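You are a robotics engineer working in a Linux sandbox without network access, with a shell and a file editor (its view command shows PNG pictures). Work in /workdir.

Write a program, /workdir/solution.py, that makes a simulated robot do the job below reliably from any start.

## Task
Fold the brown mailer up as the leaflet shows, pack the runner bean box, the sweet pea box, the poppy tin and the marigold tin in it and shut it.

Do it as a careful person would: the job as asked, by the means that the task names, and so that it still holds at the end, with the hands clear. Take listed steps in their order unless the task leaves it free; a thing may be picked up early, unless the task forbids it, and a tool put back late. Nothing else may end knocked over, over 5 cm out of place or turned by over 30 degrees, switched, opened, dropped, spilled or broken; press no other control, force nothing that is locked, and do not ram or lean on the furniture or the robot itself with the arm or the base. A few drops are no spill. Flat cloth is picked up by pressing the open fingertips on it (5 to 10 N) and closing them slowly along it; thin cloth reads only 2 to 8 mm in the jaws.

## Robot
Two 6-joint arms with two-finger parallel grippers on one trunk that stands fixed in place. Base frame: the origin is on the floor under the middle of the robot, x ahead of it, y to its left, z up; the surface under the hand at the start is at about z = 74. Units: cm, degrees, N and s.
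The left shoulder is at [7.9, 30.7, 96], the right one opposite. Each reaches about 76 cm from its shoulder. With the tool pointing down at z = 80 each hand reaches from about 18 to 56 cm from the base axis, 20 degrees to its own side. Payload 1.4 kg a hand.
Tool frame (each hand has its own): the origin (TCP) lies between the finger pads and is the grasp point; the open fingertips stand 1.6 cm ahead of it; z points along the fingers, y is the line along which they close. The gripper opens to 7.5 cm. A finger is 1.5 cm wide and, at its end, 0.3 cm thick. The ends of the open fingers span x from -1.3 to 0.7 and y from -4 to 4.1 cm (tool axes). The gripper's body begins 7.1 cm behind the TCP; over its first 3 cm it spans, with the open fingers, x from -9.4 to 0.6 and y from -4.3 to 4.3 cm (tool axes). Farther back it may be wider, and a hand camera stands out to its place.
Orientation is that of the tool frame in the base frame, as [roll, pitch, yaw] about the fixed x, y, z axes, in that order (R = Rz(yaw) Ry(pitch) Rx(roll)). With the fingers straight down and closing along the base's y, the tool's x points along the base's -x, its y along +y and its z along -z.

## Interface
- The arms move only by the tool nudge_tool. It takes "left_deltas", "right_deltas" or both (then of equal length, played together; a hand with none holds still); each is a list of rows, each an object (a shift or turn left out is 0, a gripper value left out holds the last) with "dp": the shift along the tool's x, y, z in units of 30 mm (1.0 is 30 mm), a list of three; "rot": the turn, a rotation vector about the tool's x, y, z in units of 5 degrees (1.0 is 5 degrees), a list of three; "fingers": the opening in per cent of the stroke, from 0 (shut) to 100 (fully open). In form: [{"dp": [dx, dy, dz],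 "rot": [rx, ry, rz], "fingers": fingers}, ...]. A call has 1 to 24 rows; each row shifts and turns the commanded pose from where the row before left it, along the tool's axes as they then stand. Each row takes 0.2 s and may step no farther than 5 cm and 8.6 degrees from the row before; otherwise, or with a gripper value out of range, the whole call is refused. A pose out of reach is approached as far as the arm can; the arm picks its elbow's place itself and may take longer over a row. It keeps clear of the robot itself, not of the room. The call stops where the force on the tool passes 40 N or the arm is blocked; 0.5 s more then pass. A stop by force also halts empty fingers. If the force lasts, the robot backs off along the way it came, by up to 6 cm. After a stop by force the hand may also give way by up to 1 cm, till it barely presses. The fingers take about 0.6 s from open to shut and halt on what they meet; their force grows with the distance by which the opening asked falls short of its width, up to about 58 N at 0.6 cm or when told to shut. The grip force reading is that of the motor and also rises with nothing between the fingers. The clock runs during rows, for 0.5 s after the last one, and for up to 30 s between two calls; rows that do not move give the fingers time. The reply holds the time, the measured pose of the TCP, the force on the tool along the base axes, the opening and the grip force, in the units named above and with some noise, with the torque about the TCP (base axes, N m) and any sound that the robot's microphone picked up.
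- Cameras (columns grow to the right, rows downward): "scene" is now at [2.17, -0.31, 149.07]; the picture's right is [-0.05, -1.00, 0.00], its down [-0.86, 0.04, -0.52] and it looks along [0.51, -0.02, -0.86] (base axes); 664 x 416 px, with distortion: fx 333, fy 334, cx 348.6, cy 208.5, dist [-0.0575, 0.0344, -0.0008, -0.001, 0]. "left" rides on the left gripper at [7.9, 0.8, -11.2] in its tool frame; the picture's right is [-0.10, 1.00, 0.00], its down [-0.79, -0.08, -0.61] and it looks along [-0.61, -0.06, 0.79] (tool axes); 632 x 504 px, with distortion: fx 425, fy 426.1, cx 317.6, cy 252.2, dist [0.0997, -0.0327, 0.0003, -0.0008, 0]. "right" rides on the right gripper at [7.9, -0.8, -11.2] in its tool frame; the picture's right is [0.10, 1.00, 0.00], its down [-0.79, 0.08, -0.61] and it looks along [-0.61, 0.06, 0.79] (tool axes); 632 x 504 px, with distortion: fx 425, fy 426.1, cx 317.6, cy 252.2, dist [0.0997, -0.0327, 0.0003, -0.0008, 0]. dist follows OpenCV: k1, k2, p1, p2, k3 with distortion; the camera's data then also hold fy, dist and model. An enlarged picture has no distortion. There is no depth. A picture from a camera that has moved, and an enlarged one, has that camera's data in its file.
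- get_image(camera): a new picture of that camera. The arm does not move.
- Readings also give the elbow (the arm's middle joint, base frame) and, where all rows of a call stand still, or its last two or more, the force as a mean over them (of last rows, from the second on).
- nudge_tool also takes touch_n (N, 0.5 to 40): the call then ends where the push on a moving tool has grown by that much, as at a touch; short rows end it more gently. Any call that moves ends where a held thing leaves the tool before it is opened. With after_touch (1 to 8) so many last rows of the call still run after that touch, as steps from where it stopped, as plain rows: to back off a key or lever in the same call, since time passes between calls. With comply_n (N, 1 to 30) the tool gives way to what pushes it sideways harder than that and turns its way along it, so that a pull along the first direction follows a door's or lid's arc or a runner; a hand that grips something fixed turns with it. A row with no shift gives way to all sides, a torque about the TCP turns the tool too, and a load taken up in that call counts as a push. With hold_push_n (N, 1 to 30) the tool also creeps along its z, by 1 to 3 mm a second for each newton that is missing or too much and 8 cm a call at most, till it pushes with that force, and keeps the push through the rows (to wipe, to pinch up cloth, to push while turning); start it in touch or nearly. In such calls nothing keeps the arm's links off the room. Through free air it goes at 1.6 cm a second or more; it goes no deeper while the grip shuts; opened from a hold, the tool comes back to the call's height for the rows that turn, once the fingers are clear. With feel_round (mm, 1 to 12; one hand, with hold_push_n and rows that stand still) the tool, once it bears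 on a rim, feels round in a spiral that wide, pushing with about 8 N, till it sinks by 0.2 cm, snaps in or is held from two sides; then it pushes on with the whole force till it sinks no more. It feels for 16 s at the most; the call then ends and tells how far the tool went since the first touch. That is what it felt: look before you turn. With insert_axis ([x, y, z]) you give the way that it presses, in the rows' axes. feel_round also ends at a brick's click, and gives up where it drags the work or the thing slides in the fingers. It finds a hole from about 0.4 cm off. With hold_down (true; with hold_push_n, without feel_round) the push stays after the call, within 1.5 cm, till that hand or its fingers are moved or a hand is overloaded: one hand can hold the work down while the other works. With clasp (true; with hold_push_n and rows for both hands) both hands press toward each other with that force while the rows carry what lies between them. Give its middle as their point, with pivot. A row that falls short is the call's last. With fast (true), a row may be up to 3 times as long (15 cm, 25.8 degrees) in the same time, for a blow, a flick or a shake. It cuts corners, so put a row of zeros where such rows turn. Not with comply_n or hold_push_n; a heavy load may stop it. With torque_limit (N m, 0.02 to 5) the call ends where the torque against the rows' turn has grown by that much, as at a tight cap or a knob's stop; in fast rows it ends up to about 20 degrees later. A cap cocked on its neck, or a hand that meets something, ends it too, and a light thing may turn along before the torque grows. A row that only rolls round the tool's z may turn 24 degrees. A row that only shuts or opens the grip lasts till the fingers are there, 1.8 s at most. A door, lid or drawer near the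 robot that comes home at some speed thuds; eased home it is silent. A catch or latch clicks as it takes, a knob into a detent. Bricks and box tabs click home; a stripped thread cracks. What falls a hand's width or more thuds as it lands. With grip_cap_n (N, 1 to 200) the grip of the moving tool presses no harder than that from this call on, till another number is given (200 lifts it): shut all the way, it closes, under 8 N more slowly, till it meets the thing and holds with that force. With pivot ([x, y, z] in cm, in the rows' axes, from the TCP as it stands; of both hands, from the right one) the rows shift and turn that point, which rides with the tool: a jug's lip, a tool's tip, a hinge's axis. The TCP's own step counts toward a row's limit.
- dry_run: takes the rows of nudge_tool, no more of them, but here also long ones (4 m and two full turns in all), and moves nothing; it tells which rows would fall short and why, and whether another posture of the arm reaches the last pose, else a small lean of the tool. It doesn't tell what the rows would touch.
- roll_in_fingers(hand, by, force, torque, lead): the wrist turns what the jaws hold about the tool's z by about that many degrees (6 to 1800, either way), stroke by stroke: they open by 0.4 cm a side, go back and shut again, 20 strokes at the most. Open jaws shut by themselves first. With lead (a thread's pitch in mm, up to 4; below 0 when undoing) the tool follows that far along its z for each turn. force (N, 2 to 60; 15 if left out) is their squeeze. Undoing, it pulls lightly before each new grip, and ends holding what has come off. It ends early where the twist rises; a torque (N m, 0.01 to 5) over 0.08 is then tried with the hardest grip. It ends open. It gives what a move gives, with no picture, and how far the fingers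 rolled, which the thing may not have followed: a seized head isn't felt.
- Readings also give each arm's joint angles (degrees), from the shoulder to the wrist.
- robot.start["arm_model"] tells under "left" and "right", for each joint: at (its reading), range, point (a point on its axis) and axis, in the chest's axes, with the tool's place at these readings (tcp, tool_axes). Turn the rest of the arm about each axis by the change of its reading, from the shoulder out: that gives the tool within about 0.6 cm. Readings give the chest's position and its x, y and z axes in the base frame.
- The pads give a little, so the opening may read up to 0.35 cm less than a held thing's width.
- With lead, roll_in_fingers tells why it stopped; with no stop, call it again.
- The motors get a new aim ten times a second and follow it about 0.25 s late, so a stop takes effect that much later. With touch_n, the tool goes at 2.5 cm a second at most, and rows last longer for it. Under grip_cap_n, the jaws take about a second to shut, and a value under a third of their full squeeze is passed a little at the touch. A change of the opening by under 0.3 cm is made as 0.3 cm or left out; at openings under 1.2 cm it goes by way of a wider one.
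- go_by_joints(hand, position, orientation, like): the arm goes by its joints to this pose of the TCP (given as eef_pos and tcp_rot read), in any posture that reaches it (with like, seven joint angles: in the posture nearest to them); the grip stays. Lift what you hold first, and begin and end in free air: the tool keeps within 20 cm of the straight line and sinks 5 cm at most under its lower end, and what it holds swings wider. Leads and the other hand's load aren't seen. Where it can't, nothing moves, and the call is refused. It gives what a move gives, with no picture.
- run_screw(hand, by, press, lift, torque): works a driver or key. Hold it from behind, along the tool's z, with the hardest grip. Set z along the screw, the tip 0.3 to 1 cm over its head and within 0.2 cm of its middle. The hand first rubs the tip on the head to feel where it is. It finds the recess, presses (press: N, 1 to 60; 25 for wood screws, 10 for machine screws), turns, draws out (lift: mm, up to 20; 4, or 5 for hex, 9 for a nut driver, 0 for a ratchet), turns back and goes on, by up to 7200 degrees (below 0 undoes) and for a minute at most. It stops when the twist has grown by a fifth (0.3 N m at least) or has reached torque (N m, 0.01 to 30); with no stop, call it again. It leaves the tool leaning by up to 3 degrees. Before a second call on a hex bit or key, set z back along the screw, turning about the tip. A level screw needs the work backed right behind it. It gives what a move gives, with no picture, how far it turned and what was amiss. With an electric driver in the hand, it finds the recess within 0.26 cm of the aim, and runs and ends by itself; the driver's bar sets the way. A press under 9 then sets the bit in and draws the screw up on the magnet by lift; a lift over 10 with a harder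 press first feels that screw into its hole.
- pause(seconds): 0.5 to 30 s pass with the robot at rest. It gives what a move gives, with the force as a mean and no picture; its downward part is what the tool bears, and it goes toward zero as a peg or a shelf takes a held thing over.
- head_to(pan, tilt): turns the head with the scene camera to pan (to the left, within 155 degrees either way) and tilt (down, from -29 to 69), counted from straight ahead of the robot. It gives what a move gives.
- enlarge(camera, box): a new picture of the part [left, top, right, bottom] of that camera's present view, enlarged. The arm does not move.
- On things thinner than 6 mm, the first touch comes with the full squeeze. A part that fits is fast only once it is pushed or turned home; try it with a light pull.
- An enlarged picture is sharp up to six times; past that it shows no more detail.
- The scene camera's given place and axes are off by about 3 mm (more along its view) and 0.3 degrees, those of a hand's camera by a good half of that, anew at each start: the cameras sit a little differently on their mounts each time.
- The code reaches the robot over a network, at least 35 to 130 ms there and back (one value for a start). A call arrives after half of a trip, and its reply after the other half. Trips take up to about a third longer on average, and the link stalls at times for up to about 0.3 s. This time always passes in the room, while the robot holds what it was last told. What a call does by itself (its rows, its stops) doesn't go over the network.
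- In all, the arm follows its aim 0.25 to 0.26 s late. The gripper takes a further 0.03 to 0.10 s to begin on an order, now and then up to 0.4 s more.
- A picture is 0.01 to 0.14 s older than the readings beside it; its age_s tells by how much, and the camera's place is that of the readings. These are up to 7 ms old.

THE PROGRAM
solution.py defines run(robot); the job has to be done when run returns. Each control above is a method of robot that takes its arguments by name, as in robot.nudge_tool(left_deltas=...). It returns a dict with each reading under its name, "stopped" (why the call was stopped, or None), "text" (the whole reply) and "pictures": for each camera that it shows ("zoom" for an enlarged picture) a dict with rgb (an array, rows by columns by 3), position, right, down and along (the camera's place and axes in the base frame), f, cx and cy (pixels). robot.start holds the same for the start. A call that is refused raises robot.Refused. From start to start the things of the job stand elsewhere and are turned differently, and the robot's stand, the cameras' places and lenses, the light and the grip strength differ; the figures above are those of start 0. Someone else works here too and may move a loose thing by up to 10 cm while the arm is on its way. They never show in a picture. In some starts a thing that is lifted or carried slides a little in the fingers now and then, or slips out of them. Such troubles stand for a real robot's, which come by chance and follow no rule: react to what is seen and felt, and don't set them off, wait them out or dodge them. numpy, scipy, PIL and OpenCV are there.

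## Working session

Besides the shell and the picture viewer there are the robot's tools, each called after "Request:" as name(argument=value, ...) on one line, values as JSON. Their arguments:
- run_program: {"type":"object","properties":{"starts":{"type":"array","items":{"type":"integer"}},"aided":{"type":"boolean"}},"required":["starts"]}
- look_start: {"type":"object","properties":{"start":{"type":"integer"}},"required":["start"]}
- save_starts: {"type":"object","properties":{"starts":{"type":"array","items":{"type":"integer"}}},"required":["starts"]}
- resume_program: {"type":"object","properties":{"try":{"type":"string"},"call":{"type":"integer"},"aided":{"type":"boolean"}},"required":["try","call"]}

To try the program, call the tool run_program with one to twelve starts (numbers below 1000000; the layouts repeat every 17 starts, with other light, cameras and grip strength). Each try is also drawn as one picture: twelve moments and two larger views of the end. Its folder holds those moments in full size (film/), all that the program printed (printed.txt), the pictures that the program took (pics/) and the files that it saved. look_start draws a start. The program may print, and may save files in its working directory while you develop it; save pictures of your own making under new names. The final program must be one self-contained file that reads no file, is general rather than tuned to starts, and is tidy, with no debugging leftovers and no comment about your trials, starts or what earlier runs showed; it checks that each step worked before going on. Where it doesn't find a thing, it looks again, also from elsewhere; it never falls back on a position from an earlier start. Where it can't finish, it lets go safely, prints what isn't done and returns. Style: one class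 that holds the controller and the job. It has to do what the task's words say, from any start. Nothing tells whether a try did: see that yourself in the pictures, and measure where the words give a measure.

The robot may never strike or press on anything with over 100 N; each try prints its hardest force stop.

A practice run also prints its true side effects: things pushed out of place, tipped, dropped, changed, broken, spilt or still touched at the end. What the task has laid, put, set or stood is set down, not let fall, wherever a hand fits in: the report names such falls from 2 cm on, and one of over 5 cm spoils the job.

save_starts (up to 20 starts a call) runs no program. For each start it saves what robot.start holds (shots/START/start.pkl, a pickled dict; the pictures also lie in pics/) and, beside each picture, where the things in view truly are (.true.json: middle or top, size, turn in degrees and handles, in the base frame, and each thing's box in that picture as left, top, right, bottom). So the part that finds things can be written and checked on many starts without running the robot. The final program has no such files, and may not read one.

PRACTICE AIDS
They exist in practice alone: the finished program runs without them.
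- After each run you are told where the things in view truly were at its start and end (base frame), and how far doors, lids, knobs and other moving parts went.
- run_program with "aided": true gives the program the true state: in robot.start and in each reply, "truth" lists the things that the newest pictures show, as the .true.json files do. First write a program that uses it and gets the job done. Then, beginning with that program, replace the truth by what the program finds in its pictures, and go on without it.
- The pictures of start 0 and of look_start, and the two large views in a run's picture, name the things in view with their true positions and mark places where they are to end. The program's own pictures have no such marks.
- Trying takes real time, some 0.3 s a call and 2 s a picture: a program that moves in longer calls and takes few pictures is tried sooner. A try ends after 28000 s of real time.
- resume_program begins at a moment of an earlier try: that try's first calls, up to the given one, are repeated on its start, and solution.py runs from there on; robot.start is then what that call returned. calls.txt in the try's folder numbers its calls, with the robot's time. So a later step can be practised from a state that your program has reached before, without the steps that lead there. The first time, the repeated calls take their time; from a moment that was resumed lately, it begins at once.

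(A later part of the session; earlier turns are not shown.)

```bash
cd /workdir; wc -l src/*.py; cat src/a_head.py src/b_motion.py
```

```text
   333 src/a_head.py
   325 src/b_motion.py
   298 src/c_vision.py
   243 src/d_packs.py
    84 src/e_slide.py
   349 src/f_fold.py
    50 src/g_pack.py
   141 src/h_lid.py
   102 src/i_job.py
    75 src/z_dev.py
  2000 total
"""Fold a roll-end mailer, pack four seed packs in it and shut it.

Lengths are in cm and angles in degrees. The mailer's own axes are u (along its
length), v (from the front wall to the lid) and w (up from the table).
"""
import re
from collections import namedtuple
from itertools import permutations, product

import cv2
import numpy as np
from scipy.ndimage import map_coordinates
from scipy.optimize import least_squares
from scipy.spatial import KDTree
from scipy.spatial.transform import Rotation

X, Y, Z = np.eye(3)
DOWN = np.diag([-1.0, 1.0, -1.0])
HANDS = ("left", "right")
OTHER = {"left": "right", "right": "left"}
SIDE = {"left": -1, "right": 1}  # sign of u on each hand's side of the mailer
TABLE = 74.0
STAND_FRONT = 15.4  # of the block that carries the arms, 6 to 16 cm over the table
CARD = 0.28

TIP = np.array([-0.25, 0.0, 1.6])  # end of the shut fingers, in tool axes
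JOINTS = [0, 1, 3, 4, 5, 6]
LINK_MASS = np.array([0.6, 1.45, 1.0, 0.45, 0.35, 1.0])
# Errors of an arm: joint zeros, mount, camera seat and sag per N m.
ERROR_MEAN = np.r_[np.zeros(18), 0.05, 0.03, 0.2, 0.35]
ERROR_SPREAD = np.r_[0.7, 0.7, 0.7, 3, 3, 3, [0.8] * 6, [0.17] * 6, 0.02, 0.03, 0.07, 0.15]
WRIST_PLAY = np.array([0, 0, 0, 0.15, 0.1, 0])
WRIST_BEND, ELBOW_BEND = 82, 38  # the most and the least that is asked of them
EASY_POSTURE = np.array([0.0, 40, 90, 30, 90, 0])
GENTLE_GRIP = 9  # N
STIFFNESS = np.array([70, 70, 70, 11, 9, 8])  # of the joints, N m per radian
# Balls (x, y, z from the fingertips, radius) that cover one finger, and the rest of the hand.
FINGER_BALLS = np.array([(0, 0, -0.8, 1.0), (-0.8, 0.3, -2.8, 1.9), (-2, 0.7, -5.5, 2.8), (-6, 0.7, -7.5, 2.6)])
HAND_BALLS = np.array([*product((-1.3, -7), (-2.5, 2.5), (-10,), (3,)), (-4.2, 0, -14, 3.6),
                       (-4.2, 0, -18, 3.6), (4, 0, -14, 1.5), (9, 0, -14, 2.6)])

HALF_BLANK = [
    (0, -10.38), (0.55, -10.53), (0.95, -10.92), (1.1, -11.45), (9.82, -11.45), (9.82, -11.27),
    (12.53, -11.05), (15, -9.66), (15, -6.35), (14.62, -5.96), (15.92, -5.82), (15.92, -5.4),
    (22.16, -5.08), (22.16, 5.08), (15.92, 5.4), (15.92, 5.82), (14.62, 5.96), (15, 6.38),
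    (15, 9.73), (12.53, 11.09), (9.82, 11.27), (9.82, 11.5), (8.98, 11.5), (8.98, 11.7),
    (9.98, 11.92), (10.97, 12.48), (11.97, 13.47), (12.96, 14.85), (13.82, 16.39), (13.82, 20.1),
    (8.98, 21.8), (8.98, 22.49), (8.47, 22.49), (8.47, 25.5), (8.2, 26.5), (7.25, 27.4),
    (6.25, 27.68), (0, 27.68)]
OUTLINE = np.array(HALF_BLANK + [(-u, v) for u, v in HALF_BLANK[-2:0:-1]])
SLOTS = [np.array([(9.2, 1.78), (9.2, 4.16), (9.65, 4.16), (9.65, 1.78)])[::a * b] * (a, b)
         for a in (1, -1) for b in (1, -1)]
# Inside corners of the outline where a fingertip can stand, and the way that each opens.
NOTCHES = [(np.array([side * u, v, 0]), np.array([side * a, b, 0])) for side in (1, -1)
           for u, v, a, b in ((11.4, 11.9, 0.96, 0.28), (15.6, 6.4, 0.7, 0.7),
                              (15.6, -6.4, 0.7, -0.7), (9.1, 22.7, 0.7, 0.7))]
HUB = np.array([0, 5.5, 0])  # the middle of the whole blank
TABLE_HUE = np.array([-0.24, 0.22])  # log(R/G), log(G/B)

# Each panel's parent, a point on its crease, the way that it extends from there, and its
# corners in the flat blank. Of those in the middle only the half at +u is listed.
MIDDLE_PANELS = {
    "floor": (None, None, None, [(10.08, -5.65), (10.08, 5.65)]),
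    "front": ("floor", (0, -5.65), (0, -1), [(9.82, -11.45), (9.82, -5.65)]),
    "back": ("floor", (0, 5.65), (0, 1), [(9.82, 5.65), (9.82, 11.46)]),
    "lid": ("back", (0, 11.46), (0, 1), [(8.98, 11.46), (8.98, 22.46)]),
    "flap": ("lid", (0, 22.46), (0, 1),
             [(8.47, 22.46), (8.47, 25.5), (8.2, 26.5), (7.25, 27.4), (6.25, 27.68)])}
SIDE_PANELS = {
    "front ear": ("front", (9.75, 0), (1, 0), [(9.75, -11.27), (12.53, -11.05), (15, -9.66),
                                              (15, -6.35), (14.62, -5.96), (9.75, -5.96)]),
    "back ear": ("back", (9.75, 0), (1, 0), [(9.75, 5.96), (14.62, 5.96), (15, 6.38),
                                            (15, 9.73), (12.53, 11.09), (9.75, 11.27)]),
    "wing": ("lid", (8.95, 0), (1, 0), [(8.95, 11.7), (9.98, 11.92), (10.97, 12.48), (11.97, 13.47),
                                       (12.96, 14.85), (13.82, 16.39), (13.82, 20.1), (8.95, 21.8)]),
    "outer": ("floor", (10.08, 0), (1, 0), [(10.08, -5.82), (15.9, -5.82), (15.9, 5.82), (10.08, 5.82)]),
    "top": ("outer", (15.9, 0), (1, 0), [(15.9, -5.4), (16.57, -5.37), (16.57, 5.37), (15.9, 5.4)]),
    "inner": ("top", (16.57, 0), (1, 0), [(16.57, -5.37), (22.16, -5.08), (22.16, 5.08), (16.57, 5.37)])}
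Panel = namedtuple("Panel", "parent crease way corners")
PANELS = {name: Panel(parent, crease, way, np.array(half + [(-u, v) for u, v in half[::-1]]))
          for name, (parent, crease, way, half) in MIDDLE_PANELS.items()}
PANELS.update({
    f"{hand} {name}": Panel(parent if parent in MIDDLE_PANELS else f"{hand} {parent}",
                            (side * crease[0], 0), (side, 0), np.array(corners[::side]) * (side, 1))
    for hand, side in SIDE.items() for name, (parent, crease, _, corners) in SIDE_PANELS.items()})

# Where the mailer stands, and how far each panel is folded (for the floor: tipped).
State = namedtuple("State", "origin axes angles")
FOLD_RANGE = {"floor": (0, 30), "front": (0, 96), "back": (0, 96), "lid": (-35, 95), "flap": (-35, 100),
              "ear": (-35, 120), "wing": (-35, 120), "outer": (0, 95), "top": (0, 110), "inner": (0, 115)}
LOCKED_SIDE = {"outer": 90, "top": 86, "inner": 93, "front ear": 90, "back ear": 90}

# Each seed pack's size and hue, and the side of the mailer that it goes to.
Kind = namedtuple("Kind", "size hue side")
PACKS = {"runner bean box": Kind((8.5, 5.2, 2.0), (-0.54, 0.51), -1),
         "sweet pea box": Kind((7.5, 4.8, 1.8), (0.37, -0.62), 1),
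         "poppy tin": Kind((6.2, 4.2, 1.7), (1.05, 0.1), -1),
         "marigold tin": Kind((6.2, 4.2, 1.7), (0.55, 0.8), 1)}
# A pack as it lies: the middle of its underside, its axes, and its size along them.
Pack = namedtuple("Pack", "foot axes size")
# A hand's hold on a pack: the fingertips' place and axes in the pack's axes, and its width there.
Grasp = namedtuple("Grasp", "hand tip axes width")

# Where the fingertips are to be, how far open, and the force (N) that they are to exert.
Waypoint = namedtuple("Waypoint", "tip axes opening push", defaults=(None, None, np.zeros(3)))


class Unfinished(Exception):
    """A step of the job could not be done."""


class Interrupted(Unfinished):
    """A try at a step went wrong on the way; after a new look it may be made again."""


def vec(*values):
    return np.array(values, float)


def unit(v):
    return np.asarray(v, float) / np.linalg.norm(v)


def sin(degrees):
    return np.sin(np.radians(degrees))


def cos(degrees):
    return np.cos(np.radians(degrees))


def wrap(degrees, period=360):
    return (degrees + period / 2) % period - period / 2


def turn(axis, degrees=1.0):
    """Rotation matrix about a unit axis, or for a rotation vector in degrees."""
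    return cv2.Rodrigues(np.radians(np.asarray(axis, float) * degrees))[0]


def turn_of(matrix):
    """Rotation vector, in degrees."""
    return Rotation.from_matrix(matrix).as_rotvec(degrees=True)


def frame(z, x):
    """Tool axes with the fingers along z and the camera's side toward x."""
    z = unit(z)
    x = unit(x - np.dot(x, z) * z)
    return np.column_stack([x, np.cross(z, x), z])


def locked_side(hand):
    """The angles that are fixed once the walls on this hand's side are locked."""
    return {"front": 89, "back": 89.5, **{f"{hand} {part}": angle for part, angle in LOCKED_SIDE.items()}}


def folded(angles):
    """For each panel, the rotation and shift that take it from the flat blank to its place."""
    tipped = turn(X, -angles.get("floor", 0))  # about the back crease
    poses = {"floor": (tipped, CARD / 2 * Z + 5.65 * (Y - tipped[:, 1]))}
    for name, (parent, crease, way, _) in PANELS.items():
        if parent:
            rotation, shift = poses[parent]
            bent = rotation @ turn((way[1], -way[0], 0), angles.get(name, 0))
            poses[name] = bent, shift + (rotation - bent)[:, :2] @ crease
    return poses


def panel_points(corners, gap=1.5):
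    """Points that cover a panel."""
    grid = np.array([*product(*map(np.arange, corners.min(0), corners.max(0), (gap, gap)))])
    return np.vstack([corners, along_edges(corners, gap)[0].reshape(-1, 2), grid[depth_in(corners, grid) > 0.5]])


def camera_pose(picture):
    return picture["position"], np.column_stack([picture[k] for k in ("right", "down", "along")])


def posed(picture, position, axes):
    return dict(picture, position=position, right=axes[:, 0], down=axes[:, 1], along=axes[:, 2])


def project(picture, points):
    """Pixels of points; those far outside the view come out negative."""
    d = np.asarray(points, float) - picture["position"]
    depth = d @ picture["along"]
    ahead = depth > 0.55 * np.linalg.norm(d, axis=-1)
    depth = np.where(ahead, depth, 1.0)
    x, y = d @ picture["right"] / depth, d @ picture["down"] / depth
    if "dist" in picture:
        k1, k2, p1, p2, k3 = picture["dist"]
        r2 = x * x + y * y
        gain = 1 + r2 * (k1 + r2 * (k2 + r2 * k3))
        x, y = (x * gain + 2 * p1 * x * y + p2 * (r2 + 2 * x * x),
                y * gain + 2 * p2 * x * y + p1 * (r2 + 2 * y * y))
    pixels = np.stack([picture["f"] * x + picture["cx"],
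                       picture.get("fy", picture["f"]) * y + picture["cy"]], -1)
    return np.where(ahead[..., None], pixels, -99.0)


def in_view(picture, pixels, border=0):
    height, width = picture["rgb"].shape[:2]
    return np.all((pixels > border) & (pixels < vec(width, height) - 1 - border), axis=-1)


def sample(image, pixels):
    """Values of an image on a grid of pixels."""
    pixels = pixels.astype(np.float32)
    return cv2.remap(np.asarray(image, np.float32), pixels[..., 0], pixels[..., 1], cv2.INTER_LINEAR)


def depth_in(polygon, points):
    """How far points lie inside a convex counter-clockwise polygon; negative outside."""
    edges = np.roll(polygon, -1, 0) - polygon
    inward = edges[:, ::-1] * (-1, 1) / np.linalg.norm(edges, axis=1)[:, None]
    return np.min(np.asarray(points)[..., :2] @ inward.T - np.sum(polygon * inward, axis=1), axis=-1)


def hand_hull(opening):
    """Outermost points of the fingers, the gripper's body and the camera, from the fingertips."""
    fingers = [(x, side * (opening / 2 + thick), z) for side in (-1, 1)
               for z, thick, back in ((0, 0.3, -0.6), (-2.6, 0.9, -2.8), (-5.6, 2.3, -5.8))
               for x in (back, 0.85)]
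    return np.array(fingers + [*product((-9.2, -4, 0.9), (-4.3, 0, 4.3), (-8.7,)),
                               *product((10.6,), (-2, 2), (-12.3, -15.5))])


def hover(point):
    """Where the fingertips wait, a little short of a waypoint."""
    return point.tip - 4 * point.axes[:, 2] + 1.2 * Z


def along_edges(polygon, gap=0.4):
    """Points along a counter-clockwise polygon, and the outward normals there."""
    points, normals = [], []
    for a, b in zip(polygon, np.roll(polygon, -1, 0)):
        length = np.linalg.norm(b - a)
        count = int(length / gap + 0.2)
        for k in range(count):
            points.append(a + (b - a) * (k + 0.5) / count)
            normals.append(vec(b[1] - a[1], a[0] - b[0]) / length)
    return np.array(points), np.array(normals)


def blank_model():
    """A map of the panels in the flat blank (10 cells a cm), their corners, and points on their edges.

    A corner is (panel, u, v, w). An edge point has its direction too, and 1 if it is a cut edge.
    """
    cells, corners, edges = np.full((600, 600), 255, np.uint8), [], []
    for k, panel in enumerate(PANELS.values()):
        cv2.fillConvexPoly(cells, np.round(10 * panel.corners + 300).astype(np.int32), k)
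        corners += [(k, *corner, w) for corner in panel.corners for w in (-CARD / 2, CARD / 2)]
        for point, normal in zip(*along_edges(panel.corners, 0.7)):
            cut = all(depth_in(other.corners, point + 0.08 * normal) < 0 for other in PANELS.values())
            if cut or normal @ (panel.way or (0, 0)) < -0.999:
                edges.append((k, *point, 0, -normal[1], normal[0], 0, cut))
    edges += [(0, *point, 0, -normal[1], normal[0], 0, 1) for slot in SLOTS for point, normal in zip(*along_edges(slot, 0.55))]
    return cells, np.array(corners), np.array(edges)


PANEL_MAP, CORNERS, EDGES = blank_model()


def panel_poses(state):
    """Rotations and shifts that take the panels from the flat blank into the room."""
    rotations, shifts = map(np.array, zip(*folded(state.angles).values()))
    return state.axes @ rotations, state.origin + shifts @ state.axes.T


def placed(poses, points):
    """Points of the flat blank, each with its panel's number in front, in the room."""
    panels = points[:, 0].astype(int)
    return np.einsum("nij,nj->ni", poses[0][panels], points[:, 1:4]) + poses[1][panels]


def silhouette(picture, poses):
    pixels = np.round(16 * project(picture, placed(poses, CORNERS))).astype(np.int32)
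    shape = np.zeros(picture["rgb"].shape[:2], np.uint8)
    for corners in np.split(pixels, 1 + np.flatnonzero(np.diff(CORNERS[:, 0]))):
        cv2.fillConvexPoly(shape, cv2.convexHull(corners), 1, shift=4)
    return shape


def in_sight(picture, poses, points):
    """Which points no panel hides from the camera."""
    rotations, shifts = poses
    eye = np.einsum("ki,kij->kj", picture["position"] - shifts, rotations)[:, None]
    local = (points - shifts[:, None]) @ rotations
    part = local[..., 2] / (local[..., 2] - eye[..., 2])
    cells = np.clip(10 * (local + part[..., None] * (eye - local)) + 300.5, 0, 599).astype(int)
    crossed = PANEL_MAP[cells[..., 1], cells[..., 0]] == np.arange(len(eye))[:, None]
    return ~np.any(crossed & (part > 0.004), axis=0)


def crowding(places, x, y, size, weight):
    """How many edges lie on one another at each edge point of a picture; they share their credit."""
    i, j = KDTree(places).query_pairs(0.75, output_type="ndarray").T
    i, j = np.r_[i, j], np.r_[j, i]
    dx, dy = (places[i] - places[j]).T
    near = (np.maximum(1 - np.abs(dx * x[i] + dy * y[i]) / 0.7, 0)
            * np.maximum(1 - np.abs(dx * y[i] - dy * x[i]) / 0.4, 0))
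    return np.maximum((size + np.bincount(i, near * size[j], len(size))) / (0.7 * weight), 1)


def likeness(picture, evidence):
    """A function that tells how well a state of the mailer fits a picture's colours and edges."""
    level = cv2.GaussianBlur(np.log(picture["rgb"][..., 0].astype(np.float32) + 12), (0, 0), 0.8)
    dy, dx = np.gradient(level)
    slopes = cv2.GaussianBlur(np.dstack([dy * dy, -2 * dx * dy, dx * dx]), (0, 0), 1.3)
< truncated lines 324-397 >
...[hand]
        angles = EASY_POSTURE if guess is None else guess
        for _ in range(40):
            now, now_axes, points, joint_axes = self.forward(hand, angles)
            miss = np.r_[tcp - now, 15 * cv2.Rodrigues(axes @ now_axes.T)[0].ravel()]
            if np.linalg.norm(miss) < 0.01:
                low, high = chain["range"].T
                return angles, min(np.min(angles - low), np.min(high - angles))
            jacobian = np.vstack([np.cross(joint_axes, now - points).T, 15 * joint_axes.T])
            step = np.degrees(np.linalg.solve(jacobian.T @ jacobian + (0.3 + miss @ miss) * np.eye(6),
                                              jacobian.T @ miss))
            angles = angles + step * min(1, 25 / np.abs(step).max())
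            angles[2] = max(angles[2], 1)
        return angles, -10 * np.linalg.norm(miss)

    def gravity_torques(self, hand, angles):
        tcp, axes, points, joint_axes = self.forward(hand, angles)
        centres = np.vstack([points[0], (points[1:4] + points[2:5]) / 2,
                             tcp + axes @ (-4.4, 0, -16.6), tcp + axes @ (-4, 0, -8.5)])
        moments = [LINK_MASS[j:] @ (centres[j:] - points[j]) for j in range(6)]
        return 0.0981 * np.sum(np.cross(moments, -Z) * joint_axes, axis=1)

    def true_pose(self, hand, angles, errors=None, torques=None):
        """Where the TCP truly is at these joint readings."""
        errors = self.errors[hand] if errors is None else errors
        torques = self.gravity_torques(hand, angles) if torques is None else torques
        sag = np.r_[0, errors[18:], 0] * torques + WRIST_PLAY * np.tanh(torques / 0.05)
        tcp, axes, points, _ = self.forward(hand, angles + errors[:6] + sag)
        mount = turn(errors[9:12])
        return points[0] + errors[6:9] + mount @ (tcp - points[0]), mount @ axes

    def true_camera(self, hand, tcp, axes, errors=None):
        errors = self.errors[hand] if errors is None else errors
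        position, view = self.camera_seat[hand]
        return tcp + axes @ (position + errors[12:15]), axes @ turn(errors[15:18]) @ view

    def reading(self, hand):
        return (np.array(self.reply[hand + "_eef_pos"]),
                Rotation.from_euler("xyz", self.reply[hand + "_tcp_rot"], degrees=True).as_matrix())

    def joints(self, hand, pose=None):
        """Joint angles at a pose as it is read (the present one by default)."""
        guess = np.array(self.reply[hand + "_joint angles"])[JOINTS]
        return self.inverse(hand, *(pose or self.reading(hand)), guess)[0]

    def tip(self, hand, pose=None):
        """True place of the fingertips' middle, and the true tool axes."""
        tcp, axes = self.true_pose(hand, self.joints(hand, pose))
        return tcp + axes @ TIP, axes

    def jacobian(self, hand, angles):
        """How the tip moves with the joints, in m per radian."""
        tcp, axes, points, joint_axes = self.forward(hand, angles)
        return np.cross(joint_axes, tcp + axes @ TIP - points).T / 100

    def order_for(self, hand, tip, axes, push, angles):
        """The pose to command so that the tip truly gets there and pushes with that force.

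        Where the wrist would bend or the elbow stretch too far, the hand leans as much as it must.
        """
        for _ in range(15):
            read, read_axes, _, joint_axes = self.forward(hand, angles)
            tcp, true_axes = self.true_pose(hand, angles)
            order = tip - axes @ TIP + read - tcp, read_axes @ true_axes.T @ axes
            before, solved = angles, self.inverse(hand, *order, angles)[0]
            if solved[2] > ELBOW_BEND / 2:
                angles = solved
            lean = (0.6 * (solved[3] - np.clip(solved[3], -WRIST_BEND, WRIST_BEND))
                    + 0.12 * max(ELBOW_BEND - solved[2], 0))
            if abs(lean) > 0.4:
                axes = turn(joint_axes[3], -np.clip(lean, -4, 4)) @ axes
            elif np.abs(angles - before).max() < 1:
                break
        if push.any():
            give = np.degrees(push @ self.jacobian(hand, angles) / STIFFNESS)
            limits = self.chain[hand]["range"] + (1.5, -1.5)
            order = self.forward(hand, np.clip(angles + give, *limits.T))[:2]
        return order, angles

    # ----- Motion -----

    def rows_through(self, ways, step, swing):
        """Cut the hands' waypoints into rows that they play together, slowing down toward the table."""
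        rows = {hand: [] for hand in ways}
        last = {hand: self.aim[hand] for hand in ways}
        for k in range(max(len(way) for way in ways.values())):
            legs, count = {}, 1
            for hand, way in ways.items():
                start, goal = last[hand], Waypoint(*way[min(k, len(way) - 1)])
                last[hand] = goal = goal._replace(
                    tip=start.tip if goal.tip is None else np.array(goal.tip, float),
                    axes=start.axes if goal.axes is None else goal.axes)
                spin = turn_of(start.axes.T @ goal.axes)
                legs[hand] = start, goal, spin
                count = max(count, int(np.linalg.norm(goal.tip - start.tip) / step + 0.999),
                            int(np.linalg.norm(goal.push - start.push) / 3 + 0.999),
                            int(np.linalg.norm(spin) / swing + 0.999))
            part = 0
            while part < 1:
                stride = 1 / count
                for start, goal, _ in legs.values():
                    sink = max(start.tip[2] - goal.tip[2], 1e-6)
                    stride = min(stride, max(0.4 * (start.tip[2] - part * sink - TABLE), 0.6) / sink)
                part = part + stride if part + stride < 0.999 else 1
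                for hand, (start, goal, spin) in legs.items():
                    opening = goal.opening
                    if opening is not None and start.opening is not None:
                        opening = start.opening + part * (opening - start.opening)
                    rows[hand].append(Waypoint(
                        start.tip + part * (goal.tip - start.tip), start.axes @ turn(spin, part),
                        opening, start.push + part * (goal.push - start.push)))
        return rows

    def move(self, ways, step=4.0, swing=8.0, carrying=False, **options):
        """Play waypoints for one hand or both. False if the move was cut short.

        Card that snaps away from the fingers stops a call; unless carrying, the move goes on.
        """
        rows = self.rows_through(ways, step, swing)
        total = len(next(iter(rows.values())))
        for first in range(0, total, 24):
            deltas = {hand + "_deltas": self.deltas(hand, rows[hand][first:first + 24])
                      for hand in rows}
            self.reply = self.robot.nudge_tool(**deltas, **options)
            self.trace(deltas)
            text = self.reply["text"]
            self.clicks += "".join(re.findall("heard:.*", text)).count("click")
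            if self.reply["stopped"] or "out of reach" in text:
                aims, self.astray = dict(self.aim), True
                for hand in HANDS:
                    self.command[hand] = self.reading(hand)
                    self.aim[hand] = Waypoint(*self.tip(hand))
                slipped = re.search(r"row (\d+).*held thing left", text)
                if carrying or not slipped:
                    return False
                done = first + int(slipped[1]) - 1
                rest = {hand: rows[hand][done:] if hand in rows else [aims[hand]] for hand in HANDS}
                return self.move(rest, step, swing, **options)
        return True

    def go(self, ways, **options):
        """A move that has to run to its end."""
        if not self.move(ways, **options):
            raise Interrupted("a move was cut short")

    def deltas(self, hand, rows):
        """The rows as steps from the commanded pose."""
        angles, steps = self.joints(hand, self.command[hand]), []
        for row in rows:
            (last, last_axes), aim = self.command[hand], self.aim[hand]
            shift, spin = np.zeros(3), np.zeros(3)
            if not all(np.allclose(row[k], aim[k]) for k in (0, 1, 3)):
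                (order, axes), angles = self.order_for(hand, row.tip, row.axes, row.push, angles)
                shift, spin = last_axes.T @ (order - last), turn_of(last_axes.T @ axes)
                shift *= min(1, 4.9 / max(np.linalg.norm(shift), 1e-9))
                spin *= min(1, 8.5 / max(np.linalg.norm(spin), 1e-9))
            steps.append({"dp": (shift / 3).tolist(), "rot": (spin / 5).tolist()})
            if row.opening is not None:
                steps[-1]["fingers"] = float(np.clip(row.opening / 7.5 * 100, 0, 100))
            self.command[hand] = last + last_axes @ shift, last_axes @ turn(spin)
            self.aim[hand] = row if row.opening is not None else row._replace(opening=aim.opening)
        return steps

    def lag(self, hand):
        """How far the tip stays from its aim: the push that it gives, as by a spring."""
        return self.tip(hand)[0] - self.aim[hand][0]

    def gap(self, hand):
        return self.reply[hand + "_finger_gap"]

    def arm_balls(self, hand, angles, opening):
        """Centres and radii of balls that cover the hand, the wrist and the forearm."""
        tcp, axes, points, _ = self.forward(hand, angles + self.errors[hand][:6])
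        finger = FINGER_BALLS + (0, opening / 2, 0, 0)
        balls = np.vstack([finger, finger * (1, -1, 1, 1), HAND_BALLS])
        centres = tcp + (balls[:, :3] + TIP) @ axes.T
        motor = points[4] + 0.6 * (points[4] - tcp - axes @ (-4.4, 0, -16.6))
        return (np.vstack([centres, motor, (motor + points[3]) / 2, np.linspace(points[3], points[2], 6)[:3]]),
                np.r_[balls[:, 3], 4, 4.2, 4.2, 4.2, 4.2])

    def card_points(self):
        """Points that cover the mailer as it now stands."""
        return self.origin + np.vstack([panel_points(PANELS[name].corners) @ rotation[:, :2].T + shift
                                        for name, (rotation, shift) in folded(self.angles).items()]) @ self.axes.T

    def obstacles(self, hand):
        """Points on the mailer, on the packs and round the other arm."""
        points = [self.card_points()] + [pack.foot + pack.size * (a, b, 1) @ pack.axes.T
                                         for pack in self.packs.values() for a, b in product((-0.5, 0, 0.5), repeat=2)]
        other = OTHER[hand]
        centres, radii = self.arm_balls(other, self.joints(other), self.gap(other))
        points += [centres + (radii[:, None] + 1) * way for way in (X, -X, Y, -Y, Z, -Z)]
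        return KDTree(np.vstack(points))

    def clearance(self, hand, angles, opening, obstacles):
        """How far the arm stays from the things, the table, the stand and what is beside the table."""
        centres, radii = self.arm_balls(hand, angles, opening)
        x, y, z = centres.T
        distances = (obstacles.query(centres)[0], z - TABLE, 1 - depth_in(self.leaflet, centres),
                     np.hypot(np.maximum(x - STAND_FRONT, 0), np.maximum(np.abs(z - 85) - 5.5, 0)),
                     6 + y - self.top[:, 1].min(), 6 + self.top[:, 1].max() - y)
        return np.min(distances - radii)

    def route(self, hand, first, last, opening):
        """Joint angles on a way between two postures that gives the obstacles a wide berth."""
        def leg(a, b):
            return np.linspace(a, b, int(np.abs((b - a) * (1.5, 1.5, 1.5, 1, 1, 0.7)).max() / 7) + 2)[1:]

        if self.origin is None:
            return leg(first, last)
        obstacles, rng = self.obstacles(hand), np.random.default_rng(0)
        ends = [self.clearance(hand, angles, opening, obstacles) for angles in (first, last)]
        low, high = (self.chain[hand]["range"] + (8, -8)).T
        best, least = None, np.inf
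        for spread in np.r_[0, np.linspace(3, 22, 250)]:
            via = first + rng.uniform(0.15, 0.85, 6 if spread else 1) * (last - first)
            via = np.clip(via + spread * rng.normal(size=6), low, high)
            path = np.vstack([leg(first, via), leg(via, last)])
            cost = 0.01 * len(path)
            for k, angles in enumerate(path[:-1]):
                wanted = min(3.5, ends[0] + 0.5 * k, ends[1] + 0.5 * (len(path) - 2 - k))
                cost += max(wanted - self.clearance(hand, angles, opening, obstacles), 0) ** 2
                if cost > least:
                    break
            if cost < least:
                best, least = path, cost
                if cost < 0.01 * len(path) + 0.1:
                    break
        self.dev_route(hand, spread, best, least, ends)
        return best

    def way_to(self, hand, tip, axes, opening=None):
        """Waypoints that take a free hand to a pose by its joints, never below both its ends."""
        last = self.order_for(hand, tip, axes, np.zeros(3), EASY_POSTURE)[1]
        path = self.route(hand, self.joints(hand, self.command[hand]), last, max(self.gap(hand), opening or 0))
        floor, way = min(self.aim[hand].tip[2], tip[2]), []
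        for angles in path[:-1]:
            tcp, turned = self.true_pose(hand, angles)
            way.append(Waypoint(np.maximum(tcp + turned @ TIP, (-np.inf, -np.inf, floor)), turned, opening))
        return way + [Waypoint(tip, axes, opening)]

    def park(self):
        """Draw the hands up and take them out of the scene camera's view."""
        places = {hand: vec(26, -46 * SIDE[hand], 96) for hand in HANDS}
        for _ in range(3):
            ways = {hand: [(np.r_[aim.tip[:2], TABLE + 7], None)]
                    for hand, aim in self.aim.items() if aim.tip[2] < TABLE + 5}
            if ways:
                self.move(ways)
            ways = {hand: self.way_to(hand, place, DOWN) for hand, place in places.items()
                    if np.linalg.norm(self.aim[hand].tip - place) > 2}
            if not ways or self.move(ways, step=4.8):
                break
            self.let_go()
        for hand in HANDS if self.astray else ():
            self.command[hand] = places[hand] + Z, DOWN
            self.reply = self.robot.go_by_joints(
                hand=hand, position=self.command[hand][0].tolist(), orientation=[180, 0, 180])
            self.aim[hand] = Waypoint(*self.tip(hand, self.command[hand]))
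        self.astray = False

    def let_go(self):
        """Open the fingers that hold something, and draw both hands back the way that they point."""
        ways = {}
        for hand in HANDS:
            (tip, axes), gap = self.tip(hand), self.gap(hand)
            opening = 0 if gap < 0.1 else 2.5 if gap < 0.6 else 7.5
            ways[hand] = [(tip, axes, opening)] * 3 + [(tip - 9 * axes[:, 2] + Z, axes)]
        self.move(ways, step=1.5, grip_cap_n=200)

    def at(self, u, v, w=0.0):
        """A point given in the mailer's axes."""
        return self.origin + self.axes @ vec(u, v, w)
```

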